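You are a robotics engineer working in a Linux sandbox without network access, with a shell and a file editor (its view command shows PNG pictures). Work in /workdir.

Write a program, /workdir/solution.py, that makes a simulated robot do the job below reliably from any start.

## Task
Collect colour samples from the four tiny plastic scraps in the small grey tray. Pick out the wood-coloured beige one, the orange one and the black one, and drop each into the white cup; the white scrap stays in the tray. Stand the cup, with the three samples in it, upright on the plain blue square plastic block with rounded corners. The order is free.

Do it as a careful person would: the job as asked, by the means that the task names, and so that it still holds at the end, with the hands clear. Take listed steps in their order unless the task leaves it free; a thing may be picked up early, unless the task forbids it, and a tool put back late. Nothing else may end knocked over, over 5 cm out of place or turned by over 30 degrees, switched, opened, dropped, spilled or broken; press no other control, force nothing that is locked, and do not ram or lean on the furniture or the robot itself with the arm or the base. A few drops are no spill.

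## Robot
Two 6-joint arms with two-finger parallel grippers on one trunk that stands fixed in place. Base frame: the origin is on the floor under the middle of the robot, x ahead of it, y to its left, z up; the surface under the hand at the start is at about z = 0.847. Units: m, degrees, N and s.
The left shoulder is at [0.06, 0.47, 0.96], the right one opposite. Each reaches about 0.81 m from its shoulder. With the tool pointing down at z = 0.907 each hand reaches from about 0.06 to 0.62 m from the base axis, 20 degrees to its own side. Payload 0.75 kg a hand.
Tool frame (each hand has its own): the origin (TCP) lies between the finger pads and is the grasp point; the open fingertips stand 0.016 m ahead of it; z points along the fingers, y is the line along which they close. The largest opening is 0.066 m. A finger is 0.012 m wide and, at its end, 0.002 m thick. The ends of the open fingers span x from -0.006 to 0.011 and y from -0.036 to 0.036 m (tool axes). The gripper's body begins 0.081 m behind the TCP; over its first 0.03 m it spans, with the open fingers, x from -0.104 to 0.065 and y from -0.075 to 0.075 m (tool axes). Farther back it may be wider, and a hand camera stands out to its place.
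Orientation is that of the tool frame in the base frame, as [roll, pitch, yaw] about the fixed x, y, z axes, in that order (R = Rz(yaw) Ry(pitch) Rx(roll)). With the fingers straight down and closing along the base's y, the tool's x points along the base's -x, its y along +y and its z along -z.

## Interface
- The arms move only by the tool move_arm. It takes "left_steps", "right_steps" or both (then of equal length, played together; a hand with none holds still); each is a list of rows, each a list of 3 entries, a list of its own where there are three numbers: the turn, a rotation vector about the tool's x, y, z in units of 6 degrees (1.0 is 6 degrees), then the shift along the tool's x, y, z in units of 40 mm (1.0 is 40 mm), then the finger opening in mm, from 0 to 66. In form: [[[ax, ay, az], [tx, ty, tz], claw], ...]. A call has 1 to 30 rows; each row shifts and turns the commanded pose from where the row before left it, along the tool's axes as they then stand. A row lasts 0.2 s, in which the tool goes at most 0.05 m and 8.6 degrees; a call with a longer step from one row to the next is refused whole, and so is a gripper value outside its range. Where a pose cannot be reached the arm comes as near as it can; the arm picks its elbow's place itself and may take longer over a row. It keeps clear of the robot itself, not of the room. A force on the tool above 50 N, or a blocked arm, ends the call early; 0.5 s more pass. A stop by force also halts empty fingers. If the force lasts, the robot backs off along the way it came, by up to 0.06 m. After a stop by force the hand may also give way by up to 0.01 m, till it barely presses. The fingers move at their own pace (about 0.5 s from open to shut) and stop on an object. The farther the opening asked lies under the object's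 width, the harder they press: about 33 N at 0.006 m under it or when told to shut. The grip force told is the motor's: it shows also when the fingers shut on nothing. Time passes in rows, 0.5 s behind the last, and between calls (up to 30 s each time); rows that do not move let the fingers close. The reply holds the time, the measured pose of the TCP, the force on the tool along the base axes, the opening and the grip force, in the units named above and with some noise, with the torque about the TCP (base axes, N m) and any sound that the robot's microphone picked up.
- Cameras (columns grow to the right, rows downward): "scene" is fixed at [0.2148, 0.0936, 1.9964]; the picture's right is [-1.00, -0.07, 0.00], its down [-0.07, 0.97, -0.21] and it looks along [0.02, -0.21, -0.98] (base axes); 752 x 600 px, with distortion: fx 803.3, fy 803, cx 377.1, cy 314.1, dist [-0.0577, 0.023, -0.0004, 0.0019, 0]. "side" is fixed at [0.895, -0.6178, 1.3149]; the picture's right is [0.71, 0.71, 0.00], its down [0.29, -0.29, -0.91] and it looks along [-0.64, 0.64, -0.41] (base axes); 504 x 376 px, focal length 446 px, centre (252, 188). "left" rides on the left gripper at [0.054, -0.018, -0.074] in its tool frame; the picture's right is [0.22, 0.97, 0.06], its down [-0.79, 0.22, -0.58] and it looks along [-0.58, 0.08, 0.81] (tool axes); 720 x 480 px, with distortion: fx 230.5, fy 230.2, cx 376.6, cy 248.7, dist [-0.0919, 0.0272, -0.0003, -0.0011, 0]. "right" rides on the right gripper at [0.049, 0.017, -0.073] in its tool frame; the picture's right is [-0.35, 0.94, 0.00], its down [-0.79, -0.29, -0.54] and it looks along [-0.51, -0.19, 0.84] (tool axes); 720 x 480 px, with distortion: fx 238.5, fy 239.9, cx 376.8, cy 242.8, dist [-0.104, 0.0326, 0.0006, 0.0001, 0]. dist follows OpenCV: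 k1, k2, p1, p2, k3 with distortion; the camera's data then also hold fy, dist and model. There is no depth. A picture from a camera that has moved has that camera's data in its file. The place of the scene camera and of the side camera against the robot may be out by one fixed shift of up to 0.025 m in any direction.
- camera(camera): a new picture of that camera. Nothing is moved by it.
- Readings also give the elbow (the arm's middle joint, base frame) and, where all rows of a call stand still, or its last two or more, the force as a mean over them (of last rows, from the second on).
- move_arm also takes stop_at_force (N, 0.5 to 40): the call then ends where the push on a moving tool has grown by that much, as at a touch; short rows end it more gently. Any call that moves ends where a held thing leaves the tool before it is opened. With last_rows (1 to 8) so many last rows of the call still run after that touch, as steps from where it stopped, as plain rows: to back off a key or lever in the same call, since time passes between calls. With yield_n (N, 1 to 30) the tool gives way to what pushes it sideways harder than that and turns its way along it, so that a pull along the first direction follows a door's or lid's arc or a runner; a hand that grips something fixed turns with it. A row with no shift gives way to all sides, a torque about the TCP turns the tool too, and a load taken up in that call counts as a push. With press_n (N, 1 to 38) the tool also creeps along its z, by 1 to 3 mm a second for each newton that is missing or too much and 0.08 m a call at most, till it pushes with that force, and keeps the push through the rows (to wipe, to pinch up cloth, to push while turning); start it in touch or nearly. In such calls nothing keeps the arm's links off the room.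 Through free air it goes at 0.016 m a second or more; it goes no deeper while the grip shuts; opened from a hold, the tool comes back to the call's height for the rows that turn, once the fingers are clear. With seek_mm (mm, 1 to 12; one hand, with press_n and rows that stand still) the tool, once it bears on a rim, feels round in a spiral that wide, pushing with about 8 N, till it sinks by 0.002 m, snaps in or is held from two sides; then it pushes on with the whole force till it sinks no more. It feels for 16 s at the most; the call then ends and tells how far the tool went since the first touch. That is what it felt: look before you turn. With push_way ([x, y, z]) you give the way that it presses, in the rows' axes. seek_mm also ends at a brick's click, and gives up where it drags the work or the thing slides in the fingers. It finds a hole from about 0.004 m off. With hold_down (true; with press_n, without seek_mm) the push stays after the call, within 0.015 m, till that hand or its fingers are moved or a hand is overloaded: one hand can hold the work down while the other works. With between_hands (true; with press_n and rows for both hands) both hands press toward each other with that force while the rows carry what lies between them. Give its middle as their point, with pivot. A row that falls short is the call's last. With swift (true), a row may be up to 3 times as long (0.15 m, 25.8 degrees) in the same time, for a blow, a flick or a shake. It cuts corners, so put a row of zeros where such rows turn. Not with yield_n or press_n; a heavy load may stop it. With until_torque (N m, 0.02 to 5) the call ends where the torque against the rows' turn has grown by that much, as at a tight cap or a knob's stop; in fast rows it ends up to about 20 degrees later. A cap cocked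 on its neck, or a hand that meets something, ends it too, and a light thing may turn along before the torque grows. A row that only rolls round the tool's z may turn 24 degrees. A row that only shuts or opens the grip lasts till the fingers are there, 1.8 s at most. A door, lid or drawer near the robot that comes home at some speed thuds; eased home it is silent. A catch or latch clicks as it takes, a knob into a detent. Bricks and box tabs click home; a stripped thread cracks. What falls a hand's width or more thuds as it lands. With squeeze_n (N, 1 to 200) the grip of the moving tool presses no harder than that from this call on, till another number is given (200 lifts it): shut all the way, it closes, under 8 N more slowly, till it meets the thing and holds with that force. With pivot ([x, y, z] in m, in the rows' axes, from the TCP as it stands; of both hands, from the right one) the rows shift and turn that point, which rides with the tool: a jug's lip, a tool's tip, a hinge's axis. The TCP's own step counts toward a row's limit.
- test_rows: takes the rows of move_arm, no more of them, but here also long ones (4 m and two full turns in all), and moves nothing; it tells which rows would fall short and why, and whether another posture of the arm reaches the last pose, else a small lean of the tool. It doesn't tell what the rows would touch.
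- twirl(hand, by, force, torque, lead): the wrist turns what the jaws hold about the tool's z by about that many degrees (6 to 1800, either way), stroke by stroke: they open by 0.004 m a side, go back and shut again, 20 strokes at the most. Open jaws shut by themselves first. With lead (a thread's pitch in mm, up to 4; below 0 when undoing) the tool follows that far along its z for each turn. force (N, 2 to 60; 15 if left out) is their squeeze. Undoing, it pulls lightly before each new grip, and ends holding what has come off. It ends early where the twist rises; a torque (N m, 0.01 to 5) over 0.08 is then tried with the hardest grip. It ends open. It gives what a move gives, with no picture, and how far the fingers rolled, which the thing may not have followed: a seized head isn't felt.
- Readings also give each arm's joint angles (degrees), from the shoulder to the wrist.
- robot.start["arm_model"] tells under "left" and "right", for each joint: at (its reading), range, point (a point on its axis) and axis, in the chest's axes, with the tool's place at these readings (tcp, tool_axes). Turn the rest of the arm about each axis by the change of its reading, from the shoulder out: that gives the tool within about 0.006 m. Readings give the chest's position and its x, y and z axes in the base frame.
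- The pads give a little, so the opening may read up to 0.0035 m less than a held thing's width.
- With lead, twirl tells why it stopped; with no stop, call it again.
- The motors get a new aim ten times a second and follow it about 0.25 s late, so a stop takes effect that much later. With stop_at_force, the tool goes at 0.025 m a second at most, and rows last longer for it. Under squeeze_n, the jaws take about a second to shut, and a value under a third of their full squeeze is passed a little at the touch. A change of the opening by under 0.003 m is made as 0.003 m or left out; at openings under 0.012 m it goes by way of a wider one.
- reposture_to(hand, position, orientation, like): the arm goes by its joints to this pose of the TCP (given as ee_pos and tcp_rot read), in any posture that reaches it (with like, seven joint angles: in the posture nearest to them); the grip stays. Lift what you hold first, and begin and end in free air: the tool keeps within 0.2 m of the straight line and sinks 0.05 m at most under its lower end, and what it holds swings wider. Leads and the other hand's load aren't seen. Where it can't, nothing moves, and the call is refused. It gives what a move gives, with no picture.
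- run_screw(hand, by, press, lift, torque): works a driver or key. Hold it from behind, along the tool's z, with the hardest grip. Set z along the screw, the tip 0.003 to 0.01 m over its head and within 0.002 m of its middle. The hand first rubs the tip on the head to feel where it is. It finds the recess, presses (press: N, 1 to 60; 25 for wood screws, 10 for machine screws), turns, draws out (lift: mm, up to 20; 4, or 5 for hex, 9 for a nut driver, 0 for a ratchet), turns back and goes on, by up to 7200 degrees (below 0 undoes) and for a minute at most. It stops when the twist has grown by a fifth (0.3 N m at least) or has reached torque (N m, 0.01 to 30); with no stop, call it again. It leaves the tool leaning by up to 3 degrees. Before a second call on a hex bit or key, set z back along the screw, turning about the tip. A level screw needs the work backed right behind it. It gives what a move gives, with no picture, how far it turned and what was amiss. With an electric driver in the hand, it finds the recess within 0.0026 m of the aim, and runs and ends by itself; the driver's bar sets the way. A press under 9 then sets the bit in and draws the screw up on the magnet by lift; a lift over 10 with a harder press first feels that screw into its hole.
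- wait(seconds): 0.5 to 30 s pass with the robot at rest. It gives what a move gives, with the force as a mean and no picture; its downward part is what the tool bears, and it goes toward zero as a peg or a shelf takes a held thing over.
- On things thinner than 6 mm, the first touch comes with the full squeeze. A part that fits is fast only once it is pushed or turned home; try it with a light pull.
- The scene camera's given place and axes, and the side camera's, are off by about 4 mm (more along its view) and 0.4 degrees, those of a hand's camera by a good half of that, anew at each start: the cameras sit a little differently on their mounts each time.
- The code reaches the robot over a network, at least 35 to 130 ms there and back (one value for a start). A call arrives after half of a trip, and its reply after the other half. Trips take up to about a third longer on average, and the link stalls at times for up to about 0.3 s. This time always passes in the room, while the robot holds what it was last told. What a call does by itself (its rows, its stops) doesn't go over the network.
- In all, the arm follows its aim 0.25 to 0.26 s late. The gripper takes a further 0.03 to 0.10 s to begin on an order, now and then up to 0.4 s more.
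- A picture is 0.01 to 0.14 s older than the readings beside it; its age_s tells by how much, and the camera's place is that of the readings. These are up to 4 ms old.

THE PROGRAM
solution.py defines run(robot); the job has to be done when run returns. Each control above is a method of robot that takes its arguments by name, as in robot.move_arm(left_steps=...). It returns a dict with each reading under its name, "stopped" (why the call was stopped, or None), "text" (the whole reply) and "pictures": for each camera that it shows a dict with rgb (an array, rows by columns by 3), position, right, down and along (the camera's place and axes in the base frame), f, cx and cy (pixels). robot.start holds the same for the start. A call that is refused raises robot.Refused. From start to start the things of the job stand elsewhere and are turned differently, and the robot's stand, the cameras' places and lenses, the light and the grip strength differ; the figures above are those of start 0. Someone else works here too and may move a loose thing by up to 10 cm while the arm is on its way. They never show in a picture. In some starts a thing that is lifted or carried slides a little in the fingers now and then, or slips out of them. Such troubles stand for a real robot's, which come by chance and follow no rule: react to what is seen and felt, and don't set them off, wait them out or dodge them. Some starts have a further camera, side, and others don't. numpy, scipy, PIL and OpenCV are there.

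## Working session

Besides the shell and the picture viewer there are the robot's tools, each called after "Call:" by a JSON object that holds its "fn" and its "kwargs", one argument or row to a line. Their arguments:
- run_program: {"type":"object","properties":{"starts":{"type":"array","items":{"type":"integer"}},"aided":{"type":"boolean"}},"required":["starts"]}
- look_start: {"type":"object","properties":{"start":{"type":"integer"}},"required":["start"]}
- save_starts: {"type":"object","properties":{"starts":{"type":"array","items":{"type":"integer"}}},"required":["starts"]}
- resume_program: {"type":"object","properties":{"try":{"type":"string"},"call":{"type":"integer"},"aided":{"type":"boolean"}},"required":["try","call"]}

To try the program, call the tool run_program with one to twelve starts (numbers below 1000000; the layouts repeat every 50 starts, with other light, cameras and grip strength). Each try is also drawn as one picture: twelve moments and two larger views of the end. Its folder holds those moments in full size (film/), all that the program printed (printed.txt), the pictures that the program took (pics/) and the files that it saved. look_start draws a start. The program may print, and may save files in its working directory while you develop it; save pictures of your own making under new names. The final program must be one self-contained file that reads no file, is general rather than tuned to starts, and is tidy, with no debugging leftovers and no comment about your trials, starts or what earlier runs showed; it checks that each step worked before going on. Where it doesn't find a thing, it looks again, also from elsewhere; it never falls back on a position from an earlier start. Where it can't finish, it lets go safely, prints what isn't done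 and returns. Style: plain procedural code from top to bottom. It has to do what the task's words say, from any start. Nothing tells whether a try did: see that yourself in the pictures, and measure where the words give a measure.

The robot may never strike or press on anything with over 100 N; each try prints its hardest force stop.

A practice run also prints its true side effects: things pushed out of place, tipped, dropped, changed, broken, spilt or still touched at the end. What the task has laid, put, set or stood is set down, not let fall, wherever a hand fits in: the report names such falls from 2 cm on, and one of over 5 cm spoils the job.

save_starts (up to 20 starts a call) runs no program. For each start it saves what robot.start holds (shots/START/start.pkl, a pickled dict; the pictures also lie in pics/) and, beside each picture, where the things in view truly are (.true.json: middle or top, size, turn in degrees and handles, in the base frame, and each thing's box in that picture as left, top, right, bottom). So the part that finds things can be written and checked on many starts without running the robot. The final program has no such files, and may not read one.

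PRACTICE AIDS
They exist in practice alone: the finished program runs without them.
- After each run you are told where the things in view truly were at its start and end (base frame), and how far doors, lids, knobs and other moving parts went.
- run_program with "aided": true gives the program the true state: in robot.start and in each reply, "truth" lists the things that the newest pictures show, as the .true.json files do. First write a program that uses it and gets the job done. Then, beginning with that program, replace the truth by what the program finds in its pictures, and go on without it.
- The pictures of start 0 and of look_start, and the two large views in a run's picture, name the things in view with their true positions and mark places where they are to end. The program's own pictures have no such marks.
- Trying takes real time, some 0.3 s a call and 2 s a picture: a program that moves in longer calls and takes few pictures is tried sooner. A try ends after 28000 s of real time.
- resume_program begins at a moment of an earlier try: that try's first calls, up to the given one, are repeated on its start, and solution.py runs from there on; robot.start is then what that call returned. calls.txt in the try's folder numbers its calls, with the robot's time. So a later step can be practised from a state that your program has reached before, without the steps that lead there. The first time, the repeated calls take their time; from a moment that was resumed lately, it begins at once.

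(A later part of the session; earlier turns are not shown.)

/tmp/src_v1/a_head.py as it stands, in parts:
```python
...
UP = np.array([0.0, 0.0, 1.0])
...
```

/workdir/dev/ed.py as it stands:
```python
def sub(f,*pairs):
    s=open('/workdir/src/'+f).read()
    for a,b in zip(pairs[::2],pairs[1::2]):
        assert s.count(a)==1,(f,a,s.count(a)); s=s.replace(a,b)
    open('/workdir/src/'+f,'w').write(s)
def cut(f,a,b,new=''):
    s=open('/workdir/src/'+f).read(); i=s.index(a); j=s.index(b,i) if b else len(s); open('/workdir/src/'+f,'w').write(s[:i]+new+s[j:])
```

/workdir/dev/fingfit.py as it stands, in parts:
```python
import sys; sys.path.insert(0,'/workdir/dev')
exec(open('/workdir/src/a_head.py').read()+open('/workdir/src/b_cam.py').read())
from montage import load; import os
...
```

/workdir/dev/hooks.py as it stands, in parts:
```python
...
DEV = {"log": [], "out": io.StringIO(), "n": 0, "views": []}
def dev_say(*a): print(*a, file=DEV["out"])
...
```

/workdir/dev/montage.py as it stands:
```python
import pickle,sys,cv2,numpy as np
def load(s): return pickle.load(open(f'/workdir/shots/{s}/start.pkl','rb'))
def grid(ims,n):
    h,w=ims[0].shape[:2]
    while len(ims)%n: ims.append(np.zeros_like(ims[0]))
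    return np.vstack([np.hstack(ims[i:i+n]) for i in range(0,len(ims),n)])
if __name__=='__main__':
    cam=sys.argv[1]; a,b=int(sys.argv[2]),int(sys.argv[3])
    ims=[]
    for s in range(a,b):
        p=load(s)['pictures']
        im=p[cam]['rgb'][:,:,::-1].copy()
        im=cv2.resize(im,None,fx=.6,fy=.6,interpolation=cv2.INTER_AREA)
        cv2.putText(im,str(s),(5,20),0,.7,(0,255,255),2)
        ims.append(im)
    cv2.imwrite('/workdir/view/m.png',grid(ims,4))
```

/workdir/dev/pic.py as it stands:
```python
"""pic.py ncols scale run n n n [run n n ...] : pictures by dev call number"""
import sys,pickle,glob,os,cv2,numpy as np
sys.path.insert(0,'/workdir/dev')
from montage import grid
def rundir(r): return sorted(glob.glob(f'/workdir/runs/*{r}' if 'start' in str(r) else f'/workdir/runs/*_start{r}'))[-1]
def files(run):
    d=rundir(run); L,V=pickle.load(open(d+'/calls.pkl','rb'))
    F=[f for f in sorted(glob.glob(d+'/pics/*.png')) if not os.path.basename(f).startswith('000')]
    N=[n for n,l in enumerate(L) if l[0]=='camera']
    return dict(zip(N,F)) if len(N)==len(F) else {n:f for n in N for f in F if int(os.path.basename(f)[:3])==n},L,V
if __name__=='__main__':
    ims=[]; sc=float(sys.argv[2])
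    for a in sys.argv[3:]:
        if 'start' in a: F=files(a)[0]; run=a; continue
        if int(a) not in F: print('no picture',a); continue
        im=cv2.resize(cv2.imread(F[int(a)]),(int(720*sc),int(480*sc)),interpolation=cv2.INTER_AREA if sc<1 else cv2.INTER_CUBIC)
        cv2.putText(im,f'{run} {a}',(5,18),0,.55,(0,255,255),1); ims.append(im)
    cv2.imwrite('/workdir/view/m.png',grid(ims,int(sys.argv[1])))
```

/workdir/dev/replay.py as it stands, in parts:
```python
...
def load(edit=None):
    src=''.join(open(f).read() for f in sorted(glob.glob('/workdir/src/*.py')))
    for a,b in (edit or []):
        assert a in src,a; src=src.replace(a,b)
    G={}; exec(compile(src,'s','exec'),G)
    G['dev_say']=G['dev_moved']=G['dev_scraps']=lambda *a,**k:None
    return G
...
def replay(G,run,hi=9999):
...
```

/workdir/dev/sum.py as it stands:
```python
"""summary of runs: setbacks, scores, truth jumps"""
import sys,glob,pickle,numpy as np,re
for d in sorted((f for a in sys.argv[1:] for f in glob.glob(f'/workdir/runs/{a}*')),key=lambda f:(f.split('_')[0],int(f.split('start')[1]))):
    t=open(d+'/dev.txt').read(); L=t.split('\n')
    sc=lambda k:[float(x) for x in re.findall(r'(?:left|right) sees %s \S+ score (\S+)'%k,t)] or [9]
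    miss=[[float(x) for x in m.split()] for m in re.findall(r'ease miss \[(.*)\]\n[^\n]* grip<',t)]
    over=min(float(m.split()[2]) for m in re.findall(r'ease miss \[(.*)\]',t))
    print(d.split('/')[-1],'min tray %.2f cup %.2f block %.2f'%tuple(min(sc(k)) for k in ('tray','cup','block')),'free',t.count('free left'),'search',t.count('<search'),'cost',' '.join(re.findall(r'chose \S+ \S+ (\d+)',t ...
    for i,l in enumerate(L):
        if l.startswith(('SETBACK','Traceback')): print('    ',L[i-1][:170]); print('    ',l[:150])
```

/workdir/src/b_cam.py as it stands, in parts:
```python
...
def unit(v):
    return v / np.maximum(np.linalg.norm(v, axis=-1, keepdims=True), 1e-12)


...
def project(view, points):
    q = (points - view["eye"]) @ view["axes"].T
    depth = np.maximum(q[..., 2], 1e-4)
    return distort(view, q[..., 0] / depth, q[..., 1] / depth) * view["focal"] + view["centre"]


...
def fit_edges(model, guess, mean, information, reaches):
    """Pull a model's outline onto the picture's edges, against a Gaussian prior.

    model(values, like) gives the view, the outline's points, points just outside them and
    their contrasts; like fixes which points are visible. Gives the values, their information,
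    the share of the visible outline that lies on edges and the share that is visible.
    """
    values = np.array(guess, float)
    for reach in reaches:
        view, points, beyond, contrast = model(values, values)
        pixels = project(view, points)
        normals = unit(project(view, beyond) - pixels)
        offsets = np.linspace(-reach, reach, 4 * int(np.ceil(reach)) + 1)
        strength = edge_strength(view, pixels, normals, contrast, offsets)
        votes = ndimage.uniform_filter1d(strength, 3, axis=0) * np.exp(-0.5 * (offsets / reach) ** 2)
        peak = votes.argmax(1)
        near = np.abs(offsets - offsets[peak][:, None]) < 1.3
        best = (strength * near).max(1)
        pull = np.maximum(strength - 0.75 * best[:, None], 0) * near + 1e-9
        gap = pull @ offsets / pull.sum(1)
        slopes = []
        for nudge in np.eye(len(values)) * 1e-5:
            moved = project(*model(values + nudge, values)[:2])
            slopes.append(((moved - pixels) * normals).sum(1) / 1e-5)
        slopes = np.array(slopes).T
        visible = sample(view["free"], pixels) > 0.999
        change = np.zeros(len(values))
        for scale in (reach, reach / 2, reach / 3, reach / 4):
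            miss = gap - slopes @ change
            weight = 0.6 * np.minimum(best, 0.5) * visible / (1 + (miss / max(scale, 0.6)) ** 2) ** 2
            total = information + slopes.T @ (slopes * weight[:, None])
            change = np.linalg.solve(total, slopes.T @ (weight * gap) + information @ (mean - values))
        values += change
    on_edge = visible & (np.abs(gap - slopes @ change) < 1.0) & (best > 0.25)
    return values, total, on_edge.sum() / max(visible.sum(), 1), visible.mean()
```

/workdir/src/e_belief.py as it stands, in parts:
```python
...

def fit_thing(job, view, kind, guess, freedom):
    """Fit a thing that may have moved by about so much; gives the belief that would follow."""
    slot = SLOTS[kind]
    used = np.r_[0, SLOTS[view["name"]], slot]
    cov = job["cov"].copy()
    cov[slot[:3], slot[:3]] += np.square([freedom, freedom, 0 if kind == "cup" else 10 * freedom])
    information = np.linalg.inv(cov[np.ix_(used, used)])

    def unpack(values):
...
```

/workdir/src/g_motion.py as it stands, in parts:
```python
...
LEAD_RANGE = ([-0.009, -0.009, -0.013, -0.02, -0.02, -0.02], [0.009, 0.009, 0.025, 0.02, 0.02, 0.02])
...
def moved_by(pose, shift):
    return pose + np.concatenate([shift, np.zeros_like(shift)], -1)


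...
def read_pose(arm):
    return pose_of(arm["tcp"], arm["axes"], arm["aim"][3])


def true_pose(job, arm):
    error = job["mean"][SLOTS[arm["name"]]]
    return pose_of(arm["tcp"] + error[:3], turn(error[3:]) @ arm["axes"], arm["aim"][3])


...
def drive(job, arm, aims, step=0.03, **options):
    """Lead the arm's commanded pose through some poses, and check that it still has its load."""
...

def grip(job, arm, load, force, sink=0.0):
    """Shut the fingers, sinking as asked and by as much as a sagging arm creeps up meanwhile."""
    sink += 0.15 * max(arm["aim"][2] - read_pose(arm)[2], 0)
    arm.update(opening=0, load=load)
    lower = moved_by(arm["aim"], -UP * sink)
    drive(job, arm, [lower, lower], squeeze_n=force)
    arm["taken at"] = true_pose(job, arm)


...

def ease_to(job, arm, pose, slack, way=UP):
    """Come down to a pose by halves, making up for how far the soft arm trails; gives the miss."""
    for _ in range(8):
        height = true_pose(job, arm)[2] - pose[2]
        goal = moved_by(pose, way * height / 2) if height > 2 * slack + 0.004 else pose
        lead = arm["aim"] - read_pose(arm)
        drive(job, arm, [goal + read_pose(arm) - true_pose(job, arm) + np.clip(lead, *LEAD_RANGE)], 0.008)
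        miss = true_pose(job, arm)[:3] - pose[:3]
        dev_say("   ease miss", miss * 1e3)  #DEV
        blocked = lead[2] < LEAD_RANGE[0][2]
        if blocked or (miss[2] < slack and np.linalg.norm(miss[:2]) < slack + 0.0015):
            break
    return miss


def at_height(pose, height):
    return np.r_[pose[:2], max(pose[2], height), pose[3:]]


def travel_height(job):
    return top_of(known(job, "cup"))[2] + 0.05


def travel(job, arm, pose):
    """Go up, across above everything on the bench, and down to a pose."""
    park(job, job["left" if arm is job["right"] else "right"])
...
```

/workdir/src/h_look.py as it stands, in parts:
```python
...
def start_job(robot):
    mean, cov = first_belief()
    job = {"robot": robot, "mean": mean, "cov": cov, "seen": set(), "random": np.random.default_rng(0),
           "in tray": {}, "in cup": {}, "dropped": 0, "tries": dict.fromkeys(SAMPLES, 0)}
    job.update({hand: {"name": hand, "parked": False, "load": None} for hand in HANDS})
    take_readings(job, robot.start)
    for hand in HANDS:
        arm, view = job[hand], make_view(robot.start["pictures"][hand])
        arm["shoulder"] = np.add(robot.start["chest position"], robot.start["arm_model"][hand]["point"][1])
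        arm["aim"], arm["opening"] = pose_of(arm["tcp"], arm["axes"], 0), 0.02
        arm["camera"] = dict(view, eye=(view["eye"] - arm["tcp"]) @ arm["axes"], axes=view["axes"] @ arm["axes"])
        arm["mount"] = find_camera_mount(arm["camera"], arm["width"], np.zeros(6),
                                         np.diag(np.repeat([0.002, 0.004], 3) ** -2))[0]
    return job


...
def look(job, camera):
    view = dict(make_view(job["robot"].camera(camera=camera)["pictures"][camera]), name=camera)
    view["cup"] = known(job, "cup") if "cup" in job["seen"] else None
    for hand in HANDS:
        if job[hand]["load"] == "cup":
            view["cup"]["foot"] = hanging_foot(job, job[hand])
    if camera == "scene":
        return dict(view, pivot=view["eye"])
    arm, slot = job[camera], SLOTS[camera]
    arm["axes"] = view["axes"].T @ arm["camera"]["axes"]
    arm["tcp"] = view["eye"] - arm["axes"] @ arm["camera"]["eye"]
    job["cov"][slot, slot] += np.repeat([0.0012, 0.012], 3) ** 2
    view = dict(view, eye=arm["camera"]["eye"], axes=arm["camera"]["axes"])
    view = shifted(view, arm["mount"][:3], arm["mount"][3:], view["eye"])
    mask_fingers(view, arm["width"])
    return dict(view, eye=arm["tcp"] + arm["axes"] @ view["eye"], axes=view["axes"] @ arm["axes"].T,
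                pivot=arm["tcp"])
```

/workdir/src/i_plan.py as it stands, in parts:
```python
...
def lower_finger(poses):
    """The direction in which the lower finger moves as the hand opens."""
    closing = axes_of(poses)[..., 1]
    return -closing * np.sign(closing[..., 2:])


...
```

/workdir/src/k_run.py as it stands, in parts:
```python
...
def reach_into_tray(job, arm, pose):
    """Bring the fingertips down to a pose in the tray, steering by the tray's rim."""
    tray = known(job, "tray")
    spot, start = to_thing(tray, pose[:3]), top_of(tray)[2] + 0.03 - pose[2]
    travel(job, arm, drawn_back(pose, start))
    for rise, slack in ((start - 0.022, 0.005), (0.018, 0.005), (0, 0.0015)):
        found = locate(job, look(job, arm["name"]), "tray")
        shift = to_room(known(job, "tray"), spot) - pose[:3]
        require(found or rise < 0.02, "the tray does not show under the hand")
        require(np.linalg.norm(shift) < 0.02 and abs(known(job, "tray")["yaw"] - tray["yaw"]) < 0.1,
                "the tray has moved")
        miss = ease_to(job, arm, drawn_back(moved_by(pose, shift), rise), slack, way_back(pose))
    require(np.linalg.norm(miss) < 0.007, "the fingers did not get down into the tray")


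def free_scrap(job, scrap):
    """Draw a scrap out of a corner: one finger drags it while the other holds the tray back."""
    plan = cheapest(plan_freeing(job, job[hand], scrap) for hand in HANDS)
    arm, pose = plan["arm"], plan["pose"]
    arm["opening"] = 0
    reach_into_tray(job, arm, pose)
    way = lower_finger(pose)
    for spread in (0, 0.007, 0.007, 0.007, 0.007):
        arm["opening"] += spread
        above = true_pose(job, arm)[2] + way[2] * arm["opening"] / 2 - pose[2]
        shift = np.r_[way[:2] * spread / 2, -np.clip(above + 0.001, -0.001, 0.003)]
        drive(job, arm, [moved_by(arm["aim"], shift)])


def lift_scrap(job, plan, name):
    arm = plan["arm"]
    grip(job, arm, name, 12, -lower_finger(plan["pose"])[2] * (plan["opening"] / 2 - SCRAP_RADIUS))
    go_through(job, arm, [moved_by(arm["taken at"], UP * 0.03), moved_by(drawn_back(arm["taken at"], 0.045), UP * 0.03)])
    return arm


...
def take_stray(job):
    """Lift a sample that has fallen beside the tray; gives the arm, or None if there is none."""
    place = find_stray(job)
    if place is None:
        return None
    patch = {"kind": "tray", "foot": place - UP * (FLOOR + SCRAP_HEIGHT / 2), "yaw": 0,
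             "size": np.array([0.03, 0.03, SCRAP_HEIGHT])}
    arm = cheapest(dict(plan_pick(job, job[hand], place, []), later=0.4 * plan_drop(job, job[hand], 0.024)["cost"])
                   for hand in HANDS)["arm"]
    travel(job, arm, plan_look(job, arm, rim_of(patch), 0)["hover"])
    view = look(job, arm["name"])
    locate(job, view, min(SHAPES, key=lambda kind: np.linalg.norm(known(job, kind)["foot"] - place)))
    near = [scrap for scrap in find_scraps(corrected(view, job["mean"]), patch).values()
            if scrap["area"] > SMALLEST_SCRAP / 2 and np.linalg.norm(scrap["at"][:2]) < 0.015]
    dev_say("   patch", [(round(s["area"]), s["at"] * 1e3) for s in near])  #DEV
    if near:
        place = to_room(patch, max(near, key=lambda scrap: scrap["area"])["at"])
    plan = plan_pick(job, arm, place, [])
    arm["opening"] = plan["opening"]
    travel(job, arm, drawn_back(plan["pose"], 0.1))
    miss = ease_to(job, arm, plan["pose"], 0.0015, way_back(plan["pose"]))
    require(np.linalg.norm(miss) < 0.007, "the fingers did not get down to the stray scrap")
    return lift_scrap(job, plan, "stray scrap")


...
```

View /workdir/view/m.png

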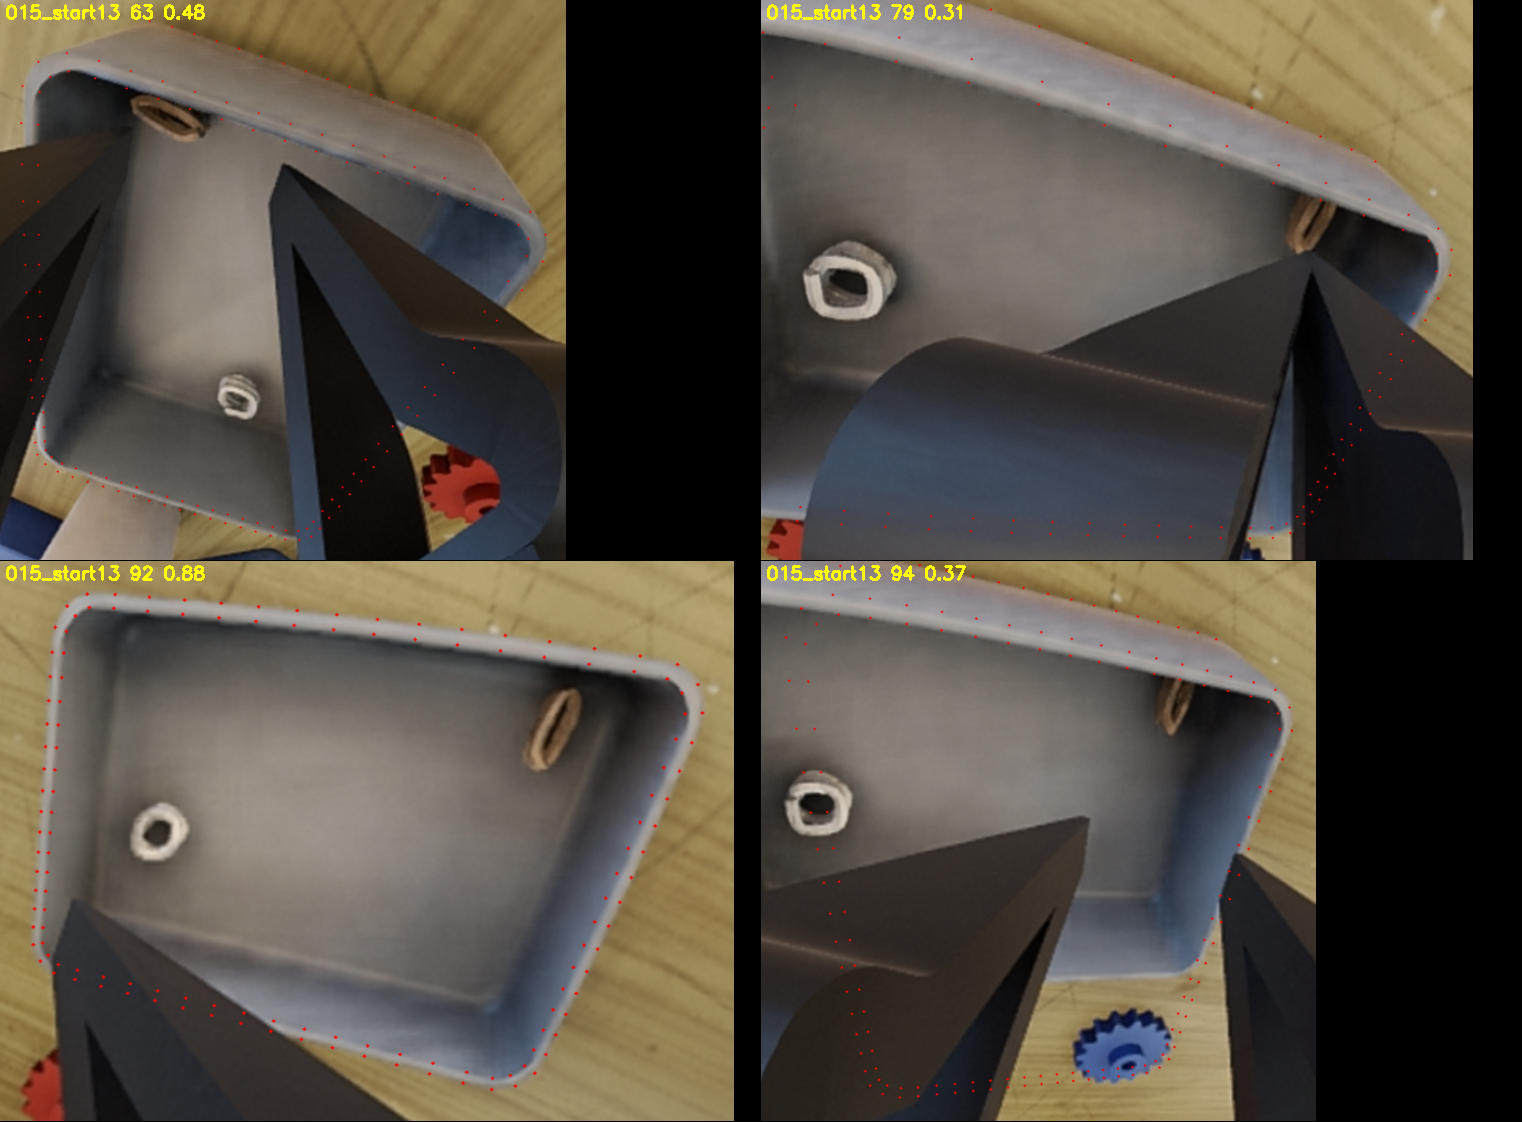

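```bash
cd /workdir/dev && cat > rp2.py <<'E'
from replay import *
import copy
G=load(); rng=np.random.default_rng(0)
loc=G['locate']
def locate(job,view,kind):
    if view['name']!='scene' and kind in job['seen']:
        j=dict(job,cov=job['cov'].copy()); s=G['SLOTS'][view['name']]
        f0=G['fit_thing'](j,view,kind,j['mean'],.0007)
        if f0['score']<.8:
            def multi(j):
                out=[]
                for k in range(10):
                    g=j['mean'].copy(); g[s]+=rng.normal(size=6)*np.repeat([.002,.015],3)*(k>0)
                    out.append(G['fit_thing'](j,view,kind,g,.0007))
                return max(out,key=lambda f:f['dbg'][0])
            f1=multi(j); j['cov'][s,s]+=np.repeat([.004,.04],3)**2; f2=multi(j)
            print(kind,' | '.join('m%.2f c%.0f s%.2f %s'%(f['dbg'][0],f['dbg'][2],f['score'],f['mean'][s]*np.repeat([1e3,57],3)) for f in (f0,f1,f2)),end=' ')
    return loc(job,view,kind)
G['locate']=locate
for n,kind,ok,best,job,view,R in replay(G,sys.argv[1],int(sys.argv[2])):
    if view['name']!='scene': print('<-',n,kind,'%.2f'%best['score'],job['mean'][G['SLOTS'][view['name']]]*np.repeat([1e3,57],3),job['mean'][G['SLOTS'][kind][3:]]*1e3)
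E
time python3 rp2.py 015_start13 106
```

```text
<- 5 tray 0.82 [ 1.3  1.5 -0.9  3.2  0.1 -2.1] [69.  49.1 45.6]
<- 7 tray 0.92 [ 2.2  1.4 -0.   3.8 -0.6 -1.7] [68.2 48.6 45.7]
tray m0.77 c6 s0.66 [ 0.4  0.2 -2.2  4.6 -0.8 -1.7] | m0.78 c6 s0.67 [ 0.4  0.2 -2.2  4.6 -0.8 -1.7] | m0.89 c2 s0.78 [-0.8 -0.3 -3.5  4.5 -1.5 -2.1] <- 9 tray 0.66 [ 0.4  0.2 -2.2  4.6 -0.8 -1.7] [67.4 48.1 44.7]
tray m0.71 c1 s0.58 [ 0.3  0.2 -2.8  4.8 -0.8 -2. ] | m0.71 c1 s0.58 [ 0.3  0.2 -2.8  4.8 -0.8 -2. ] | m0.84 c1 s0.71 [-0.1  0.9 -5.   5.  -2.8 -2.3] <- 12 tray 0.59 [ 0.3  0.2 -2.8  4.8 -0.8 -2. ] [67.3 48.1 44.7]
tray m0.64 c0 s0.49 [ 0.4  0.5 -2.9  4.9 -0.9 -2. ] | m0.66 c0 s0.50 [ 0.4  0.5 -2.9  4.9 -0.9 -2. ] | m0.75 c2 s0.60 [ 0.5  1.7 -5.4  4.8 -3.5 -2.4] <- 14 tray 0.49 [ 0.4  0.5 -2.9  4.9 -0.9 -2. ] [67.3 48.1 44.6]
cup m0.95 c4 s0.76 [ 0.7 -0.5 -4.6  4.6 -1.7 -2.1] | m0.95 c4 s0.76 [ 0.7 -0.5 -4.6  4.6 -1.7 -2.1] | m0.96 c2 s0.76 [ 0.2 -1.2 -6.9  4.5 -2.4 -2.1] <- 22 cup 0.76 [ 0.7 -0.5 -4.6  4.6 -1.7 -2.1] [35.8 35.8 69.8]
cup m0.80 c1 s0.70 [ 0.6  0.2 -4.7  4.5 -2.1 -2.1] | m0.80 c1 s0.70 [ 0.6  0.2 -4.7  4.5 -2.1 -2.1] | m0.81 c0 s0.72 [ 0.5  0.5 -4.6  4.6 -2.2 -2.3] <- 25 cup 0.70 [ 0.6  0.2 -4.7  4.5 -2.1 -2.1] [35.8 35.8 69.8]
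cup m0.62 c7 s0.62 [ 1.7  1.4 -2.7  3.3 -2.  -1.8] | m0.62 c7 s0.62 [ 1.7  1.4 -2.7  3.3 -2.  -1.8] | m0.65 c2 s0.65 [ 4.   1.5 -2.7  3.1 -0.9 -1.9] <- 29 cup 0.62 [ 1.7  1.4 -2.7  3.3 -2.  -1.8] [35.5 35.5 69.3]
<- 32 tray 0.94 [ 0.1  2.2  0.9  3.5 -1.6 -1.1] [66.9 47.8 41.2]
tray m0.63 c5 s0.54 [ 0.3  2.9 -1.4  3.  -1.4 -1.8] | m0.63 c5 s0.54 [ 0.3  2.9 -1.4  3.  -1.4 -1.8] | m0.83 c1 s0.73 [ 0.8  1.3 -3.1  4.2 -1.3 -1.7] <- 34 tray 0.54 [ 0.3  2.9 -1.4  3.  -1.4 -1.8] [66.6 47.6 41.3]
tray m0.70 c1 s0.59 [ 0.7  2.4 -1.9  3.2 -1.3 -1.9] | m0.70 c1 s0.59 [ 0.7  2.4 -1.9  3.2 -1.3 -1.9] | m0.69 c0 s0.59 [ 1.   1.6 -2.3  3.9 -1.2 -1.8] <- 36 tray 0.59 [ 0.7  2.4 -1.9  3.2 -1.3 -1.9] [66.6 47.6 41.4]
tray m0.63 c1 s0.51 [ 1.2  1.9 -2.2  3.3 -1.1 -2.3] | m0.63 c1 s0.51 [ 1.2  1.9 -2.2  3.3 -1.1 -2.3] | m0.62 c0 s0.50 [ 1.4  1.5 -2.   4.1 -1.  -2.2] <- 38 tray 0.51 [ 1.2  1.9 -2.2  3.3 -1.1 -2.3] [66.6 47.6 41.4]
cup m0.93 c0 s0.73 [ 1.3  1.3 -2.4  3.6 -1.3 -2.5] | m0.93 c0 s0.73 [ 1.3  1.3 -2.4  3.6 -1.3 -2.5] | m0.95 c1 s0.75 [ 0.1  0.5 -2.3  4.2 -2.1 -2.9] <- 46 cup 0.73 [ 1.3  1.3 -2.4  3.6 -1.3 -2.5] [35.5 35.5 69.3]
cup m0.76 c2 s0.67 [ 0.   1.5 -1.8  4.1 -2.  -2.4] | m0.76 c2 s0.67 [ 0.   1.5 -1.8  4.1 -2.  -2.4] | m0.76 c0 s0.66 [-0.5  1.5 -1.6  4.3 -2.2 -2.5] <- 49 cup 0.67 [ 0.   1.5 -1.8  4.1 -2.  -2.4] [35.5 35.5 69.2]
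cup m0.62 c13 s0.62 [ 2.6  3.   0.3  3.8 -3.  -1. ] | m0.62 c13 s0.62 [ 2.6  3.   0.3  3.8 -3.  -1. ] | m0.70 c3 s0.70 [ 6.6  3.8 -0.5  3.1 -1.  -1.5] <- 53 cup 0.64 [ 0.1  1.7 -0.7  3.1 -1.2 -2.5] [35.4 35.4 69.1]
<- 56 tray 0.90 [-0.3  2.5 -1.4  3.4 -1.  -1.5] [66.6 47.6 41. ]
tray m0.87 c5 s0.78 [-1.5  0.4 -2.9  3.7 -0.9 -2.3] | m0.87 c5 s0.78 [-1.5  0.4 -2.9  3.7 -0.9 -2.3] | m0.93 c1 s0.84 [-1.9 -0.1 -3.3  3.7 -0.8 -2.3] <- 58 tray 0.78 [-1.5  0.4 -2.9  3.7 -0.9 -2.3] [66.5 47.6 41.1]
tray m0.68 c0 s0.57 [-1.4  0.4 -2.6  3.8 -1.1 -2.5] | m0.69 c0 s0.58 [-1.4  0.4 -2.6  3.8 -1.1 -2.5] | m0.66 c0 s0.55 [-1.4  0.3 -2.4  3.9 -1.3 -2.7] <- 61 tray 0.57 [-1.4  0.4 -2.6  3.8 -1.1 -2.5] [66.6 47.6 41.2]
tray m0.58 c0 s0.48 [-1.3  0.5 -2.6  4.  -1.3 -2.7] | m0.58 c0 s0.48 [-1.3  0.5 -2.6  4.  -1.3 -2.7] | m0.60 c0 s0.50 [-1.2  0.5 -2.5  4.1 -1.2 -2.9] <- 63 tray 0.48 [-1.3  0.5 -2.6  4.  -1.3 -2.7] [66.6 47.6 41.2]
<- 73 tray 0.96 [-1.   1.3 -1.6  4.4 -1.7 -1.7] [66.6 47.6 41.2]
tray m0.86 c2 s0.70 [ 0.2  1.2 -0.5  4.1 -1.3 -1.8] | m0.86 c2 s0.70 [ 0.2  1.2 -0.5  4.1 -1.3 -1.8] | m0.88 c0 s0.72 [ 0.8  1.5 -0.3  3.9 -1.  -2.1] <- 76 tray 0.70 [ 0.2  1.2 -0.5  4.1 -1.3 -1.8] [66.6 47.6 41.2]
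tray m0.50 c2 s0.31 [ 1.1  1.4  0.   4.  -0.9 -2.3] | m0.56 c2 s0.36 [ 0.9  1.   0.7  4.  -1.  -2.4] | m0.65 c1 s0.46 [ 1.8  2.4 -0.4  3.7 -0.5 -2.8] <- 79 tray 0.31 [ 0.2  1.2 -0.5  4.1 -1.3 -1.8] [66.6 47.6 41.2]
tray m0.57 c1 s0.37 [ 1.   1.3  0.   4.1 -0.8 -2.5] | m0.61 c1 s0.41 [ 0.9  1.   0.8  4.  -0.9 -2.5] | m0.70 c1 s0.49 [ 1.7  2.2 -1.1  4.1 -0.3 -2.8] <- 81 tray 0.37 [ 0.2  1.2 -0.5  4.1 -1.3 -1.8] [66.6 47.6 41.2]
<- 92 tray 0.88 [-1.   1.6 -8.9  2.8 -1.  -2.3] [66.7 47.7 41.2]
tray m0.29 c28 s0.19 [ 0.5  5.1 -2.7  0.7 -1.5 -1.8] | m0.36 c15 s0.25 [ 1.6  6.  -6.7  2.5 -0.7 -1. ] | m0.85 c6 s0.75 [ 0.6  2.6  0.6  3.1 -1.2 -1.5] <- 94 tray 0.37 [-1.   1.6 -8.9  2.8 -1.  -2.3] [66.7 47.7 41.2]
<- 99 tray 0.96 [-1.2  5.6 -6.   2.6 -1.9 -1.6] [66.7 47.6 41.1]
tray m0.76 c8 s0.63 [ 0.2  3.6 -1.8  2.4 -1.2 -1.7] | m0.76 c8 s0.63 [ 0.2  3.6 -1.8  2.4 -1.2 -1.7] | m0.84 c2 s0.71 [ 0.2  4.1 -1.4  2.  -1.1 -1.9] <- 101 tray 0.63 [ 0.2  3.6 -1.8  2.4 -1.2 -1.7] [66.8 47.7 41.2]
tray m0.71 c1 s0.52 [ 0.7  3.  -1.5  2.5 -1.  -2.1] | m0.71 c1 s0.52 [ 0.7  3.  -1.5  2.5 -1.  -2.1] | m0.75 c0 s0.56 [ 1.   2.4 -0.6  2.8 -0.9 -2.2] <- 103 tray 0.52 [ 0.7  3.  -1.5  2.5 -1.  -2.1] [66.8 47.7 41.1]
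tray m0.70 c1 s0.51 [ 1.3  2.5 -1.2  3.  -0.7 -2.3] | m0.74 c1 s0.54 [ 1.3  2.6 -1.3  3.  -0.7 -2.3] | m0.59 c1 s0.39 [ 2.   3.6 -3.8  2.3 -0.2 -2.5] <- 105 tray 0.51 [ 1.3  2.5 -1.2  3.  -0.7 -2.3] [66.7 47.7 41.1]
real	0m32.847s
user	0m32.917s
sys	0m0.120s
```

```bash
cd /workdir/dev && sed -i 's/cup=None/cup=np.full(3,np.nan)/; s/U.mean(0),U.std(0)/np.nanmean(U,0),np.nanstd(U,0)/' rp3.py && time python3 rp3.py
```

```text
base size [ 0.  -0.3 -1.2] [1.4 1.  1.6] [-2.5 -2.3 -3.6] [3.  1.6 3. ] match 0.88 p5 0.58 fail 12 chi 2.4 p98 11 cup [ 0.8  2.8 -0.5] [0.7 0.7 0.7]
noise size [ 0.3 -0.1 -1. ] [1.  0.8 1.5] [-2.  -2.3 -3.7] [3.5 1.6 2.3] match 0.89 p5 0.60 fail 12 chi 1.7 p98 8 cup [ 0.9  2.9 -0.4] [0.6 0.6 0.6]
noise+metric size [ 0.3 -0.1 -1. ] [1.  0.8 1.6] [-2.  -2.3 -3.6] [3.5 1.7 2.4] match 0.92 p5 0.72 fail 4 chi 1.6 p98 8 cup [ 0.8  2.8 -0.5] [0.6 0.6 0.6]
real	2m54.217s
user	5m41.231s
sys	0m1.387s
```

```bash
cd /workdir/dev && grep -h "sees tray" ../runs/015_start7/dev.txt | head -5 | cut -c1-150; grep -h "sees tray" ../runs/015_start17/dev.txt | head -9| cut -c1-150; python3 replay.py 015_start13 5 32 015_start7 5 015_start17 5
```

```text
  3   scene sees tray 0/2 score 0.95 m0.95 v1.00 c0 [350.3 104.5 850.7] 85 [69.6 45.3 45. ] err [-0.   0.  -1.8 -0.   0.  -0. ]
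  5   left sees tray 0/1 score 0.83 m0.94 v0.64 c2 [346.8 108.  847.8] 84 [69.7 45.3 44.6] err [ 0.6 -0.7  0.8 -1.3  2.8  0.5]
  7   left sees tray 0/1 score 1.00 m1.00 v1.00 c3 [345.  108.7 847.6] 84 [69.2 44.9 44.8] err [ 1.8 -0.4  1.9 -1.2  3.2 -0.3]
 10   right sees tray 0/1 score 0.80 m0.88 v0.73 c1 [344.4 109.4 848.5] 84 [69.1 44.9 44.7] err [ 0.6 -0.7 -0.8  0.1 -0.9  1.8]
 13   right sees tray 0/3 score 0.72 m0.81 v0.72 c0 [344.7 109.4 848.6] 84 [69.1 44.9 44.5] err [ 0.1 -0.8 -0.6  0.1 -1.1  1.8]
  3   scene sees tray 0/2 score 0.98 m0.98 v1.00 c2 [374.4 125.8 851.3] 85 [69.  47.1 43. ] err [ 0.   0.  -3.2  0.  -0.  -0. ]
  5   left sees tray 0/1 score 0.79 m0.96 v0.43 c2 [373.6 121.3 851.1] 85 [69.2 47.2 42.8] err [ 0.1  0.8 -0.   2.6  1.5 -1. ]
  7   left sees tray 0/1 score 0.96 m0.96 v1.00 c9 [376.7 120.3 854.7] 86 [69.4 47.3 42.4] err [-1.7  0.2 -2.4  1.4  0.3 -0.8]
  9   left sees tray 0/1 score 0.83 m0.93 v0.66 c4 [376.3 120.1 853.3] 86 [69.9 47.7 42.5] err [-1.2 -1.  -0.8  1.5 -0.1 -0.8]
 13   left sees tray 0/1 score 0.80 m0.92 v0.60 c0 [376.3 120.4 853.3] 86 [69.9 47.7 42.6] err [-1.2 -1.4 -0.9  1.6  0.  -1. ]
 16   left sees tray 1/3 score 0.65 m0.78 v0.55 c1 [376.4 120.9 853.6] 86 [69.7 47.6 42.6] err [-1.  -2.  -1.8  1.8  0.  -1.1]
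 32   left sees tray 0/1 score 1.00 m1.00 v1.00 c1 [377.1 121.2 855.4] 86 [69.3 47.4 41.8] err [-1.7 -2.4 -1.9  3.6 -0.  -0.7]
 34   left sees tray 0/1 score 0.88 m0.93 v0.82 c3 [376.6 120.9 854.8] 86 [69.6 47.5 41.8] err [ 0.1 -3.3 -1.1  3.5 -0.2 -0.7]
 38   left sees tray 0/3 score 0.68 m0.77 v0.68 c0 [376.5 120.9 854.8] 86 [69.6 47.5 41.8] err [ 0.4 -3.3 -1.3  3.5 -0.1 -0.7]
```

View /workdir/view/m.png

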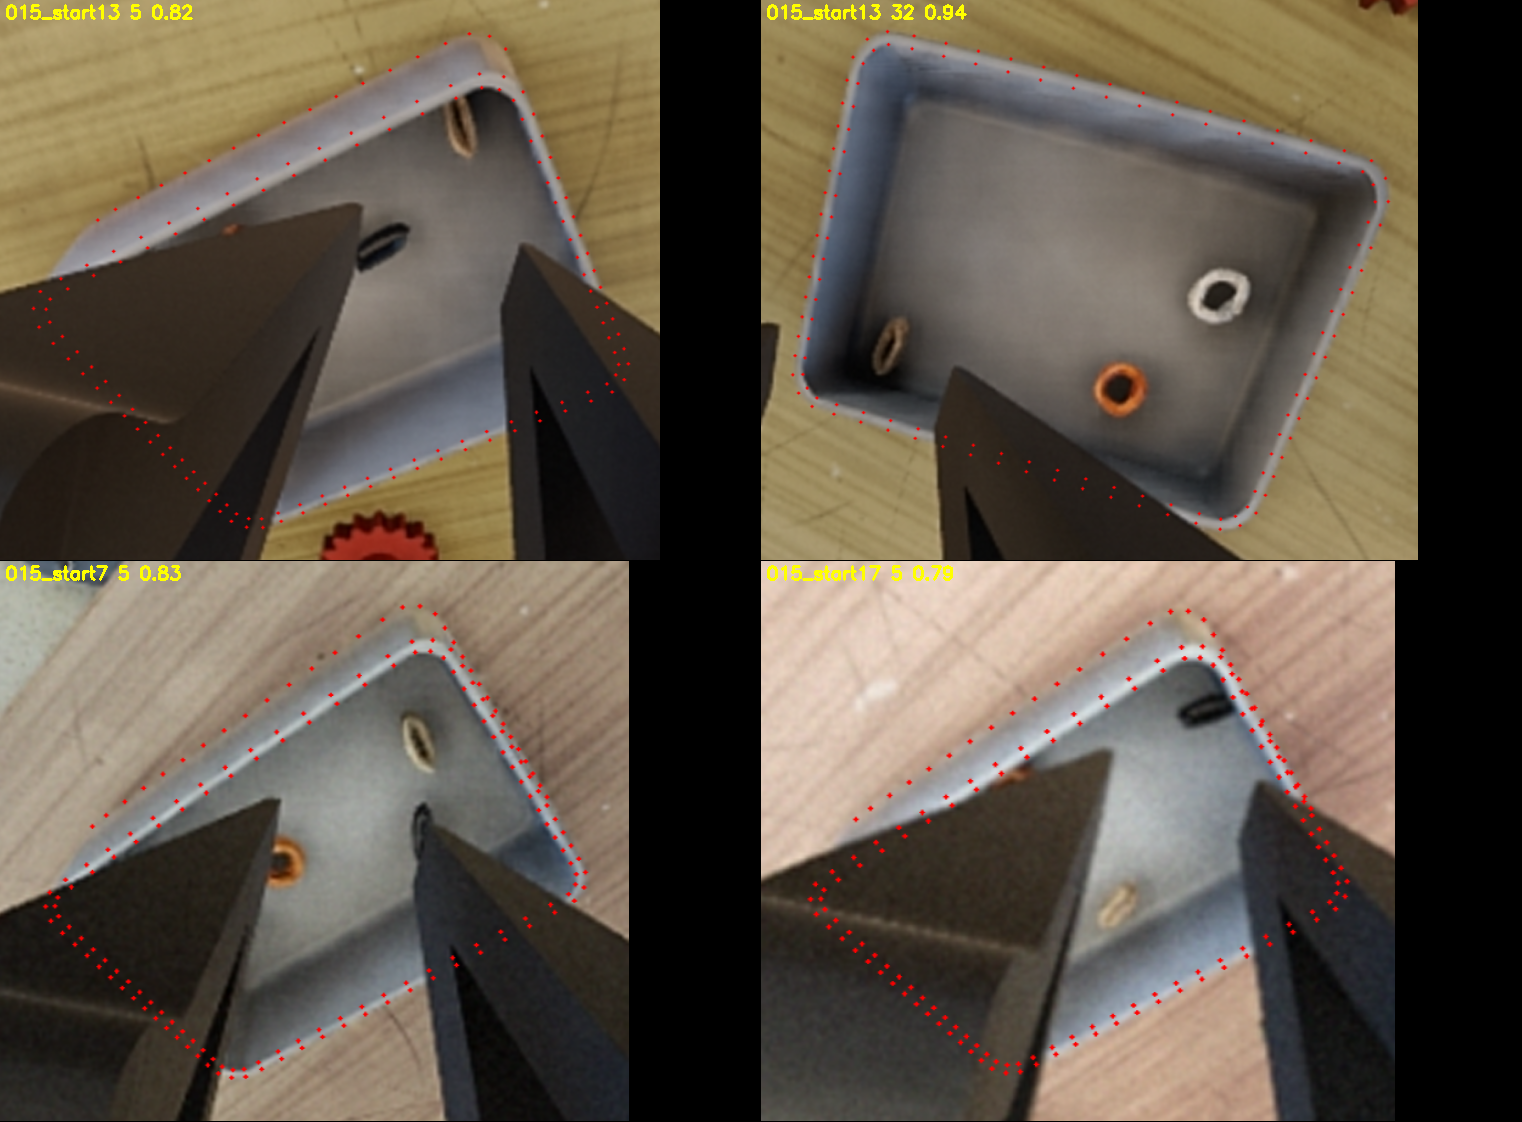

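```bash
cd /workdir/dev && python3 - <<'E'
from ed import *
sub('h_look.py','''    job["cov"][slot, slot] += np.repeat([0.0012, 0.012], 3) ** 2
''','''    moved = np.linalg.norm((read_pose(arm) - arm["looked from"]) / np.repeat([0.15, 0.6], 3))
    arm["looked from"] = read_pose(arm)
    job["cov"][slot, slot] += (np.repeat([0.003, 0.016], 3) * np.clip(moved, 0.35, 1)) ** 2
''','''{"name": hand, "parked": False, "load": None}''','''{"name": hand, "parked": False, "load": None, "looked from": np.zeros(6)}''')
sub('b_cam.py','''        normals = unit(project(view, beyond) - pixels)
''','''        normals = unit(project(view, beyond) - pixels)
        blur = np.maximum(0.55 * np.linalg.norm(project(view, beyond) - pixels, axis=1), 1)
''','''            miss = gap - slopes @ change
            weight = 0.6 * np.minimum(best, 0.5) * visible / (1 + (miss / max(scale, 0.6)) ** 2) ** 2
''','''            miss = (gap - slopes @ change) / np.maximum(scale, 0.6 * blur)
            weight = 0.6 * np.minimum(best, 0.5) * visible / (blur * (1 + miss ** 2)) ** 2
''','slopes @ change) < 1.0)','slopes @ change) < blur)',"points just outside them and","points 1 mm outside them and")
cut('g_motion.py','def ease_to','def at_height','''def ease_to(job, arm, pose, slack, way=UP):
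    """Come down to a pose in ever shorter steps, making up for how far the soft arm trails; gives the miss."""
    for _ in range(12):
        height = true_pose(job, arm)[2] - pose[2]
        goal = moved_by(pose, way * max(0.62 * height - 0.0015, 0))
        lead = arm["aim"] - read_pose(arm)
        drive(job, arm, [goal + read_pose(arm) - true_pose(job, arm) + np.clip(lead, *LEAD_RANGE)], 0.008)
        miss = true_pose(job, arm)[:3] - pose[:3]
        dev_say("   ease miss", miss * 1e3)  #DEV
        blocked = lead[2] < LEAD_RANGE[0][2]
        if blocked or (miss[2] < slack and np.linalg.norm(miss[:2]) < slack + 0.0015):
            break
    return miss


def bear_down(job, arm):
    """Sink until the fingertips rest on what is under them."""
    resting = min(sag(arm) - 0.004, 0.3 * sag(arm) - 0.007)
    for _ in range(6):
        drive(job, arm, [moved_by(arm["aim"], -UP * min(sag(arm) - resting + 0.001, 0.007))])
        if sag(arm) < resting + 0.001:
            break


''')
sub('g_motion.py','''def grip(job, arm, load, force, sink=0.0):''','''def sag(arm):
    return arm["aim"][2] - read_pose(arm)[2]


def grip(job, arm, load, force, sink=0.0):''','''0.15 * max(arm["aim"][2] - read_pose(arm)[2], 0)''','''0.15 * max(sag(arm), 0)''')
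cut('k_run.py','    way = lower_finger(pose)\n','def lift_scrap','''    way = lower_finger(pose)
    for _ in range(4):
        arm["opening"] += 0.007
        drive(job, arm, [moved_by(arm["aim"], np.r_[way[:2] * 0.0035, -np.clip(sag(arm) + 0.009, 0, 0.007)])])


''')
sub('k_run.py','''"the fingers did not get down into the tray")
''','''"the fingers did not get down into the tray")
    bear_down(job, arm)
''','''"the fingers did not get down to the stray scrap")
''','''"the fingers did not get down to the stray scrap")
    bear_down(job, arm)
''')
E
sed -i "s/ease miss \\\\\[(.\*)\\\\\]\\\\n\[^\\\\n\]\* grip</ease miss \\\\[(.*)\\\\]\\\\n[^\\\\n]* (?:grip|bear_down)</" sum.py; grep -n "miss=" sum.py; cd .. && python3 dev/build.py
```

```text
6:    miss=[[float(x) for x in m.split()] for m in re.findall(r'ease miss \[(.*)\]\n[^\n]* (?:grip|bear_down)<',t)]
1333 lines
unused: ['time']
```

Call:
{"fn": "run_program", "kwargs": {
  "starts": [13],
  "aided": true
}}

```text
start 13: the program ran to its end; ended at 253 s after 161 calls; force stops 0; side effects: none; picture: runs/016_start13/film.png
truly, at the start (base frame, m): purge scrap middle [0.504, 0.227, 0.869], turned -49.0 degrees; desiccant cup middle [0.538, 0.004, 0.894], turned 8.0 degrees; purge scrap middle [0.518, 0.154, 0.869], turned -117.0 degrees; purge scrap middle [0.53, 0.193, 0.869], turned -123.0 degrees; weighing riser top [0.452, -0.103, 0.888], turned 77.0 degrees; weighing riser middle [0.452, -0.103, 0.874], turned 81.0 degrees; scrap tray middle [0.539, 0.181, 0.881], turned -85.0 degrees; purge scrap middle [0.553, 0.139, 0.869], turned -85.0 degrees; sponge middle [0.62, -0.042, 0.875]; printed gear middle [0.663, 0.134, 0.867], turned -116.0 degrees
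truly, at the end (base frame, m): purge scrap middle [0.44, -0.116, 0.899], turned -166.0 degrees; desiccant cup middle [0.442, -0.11, 0.923], turned 14.0 degrees; purge scrap middle [0.426, -0.117, 0.899], turned 17.0 degrees; purge scrap middle [0.443, -0.101, 0.899], turned 25.0 degrees; weighing riser top [0.452, -0.103, 0.888], turned 77.0 degrees; weighing riser middle [0.452, -0.103, 0.874], turned 81.0 degrees
truly, parts that move: printer nine bed slides from -220 (shut) to 24 (open) mm: -120 at the start, -120 to -120 on the way, -120 at the end
Done.
```

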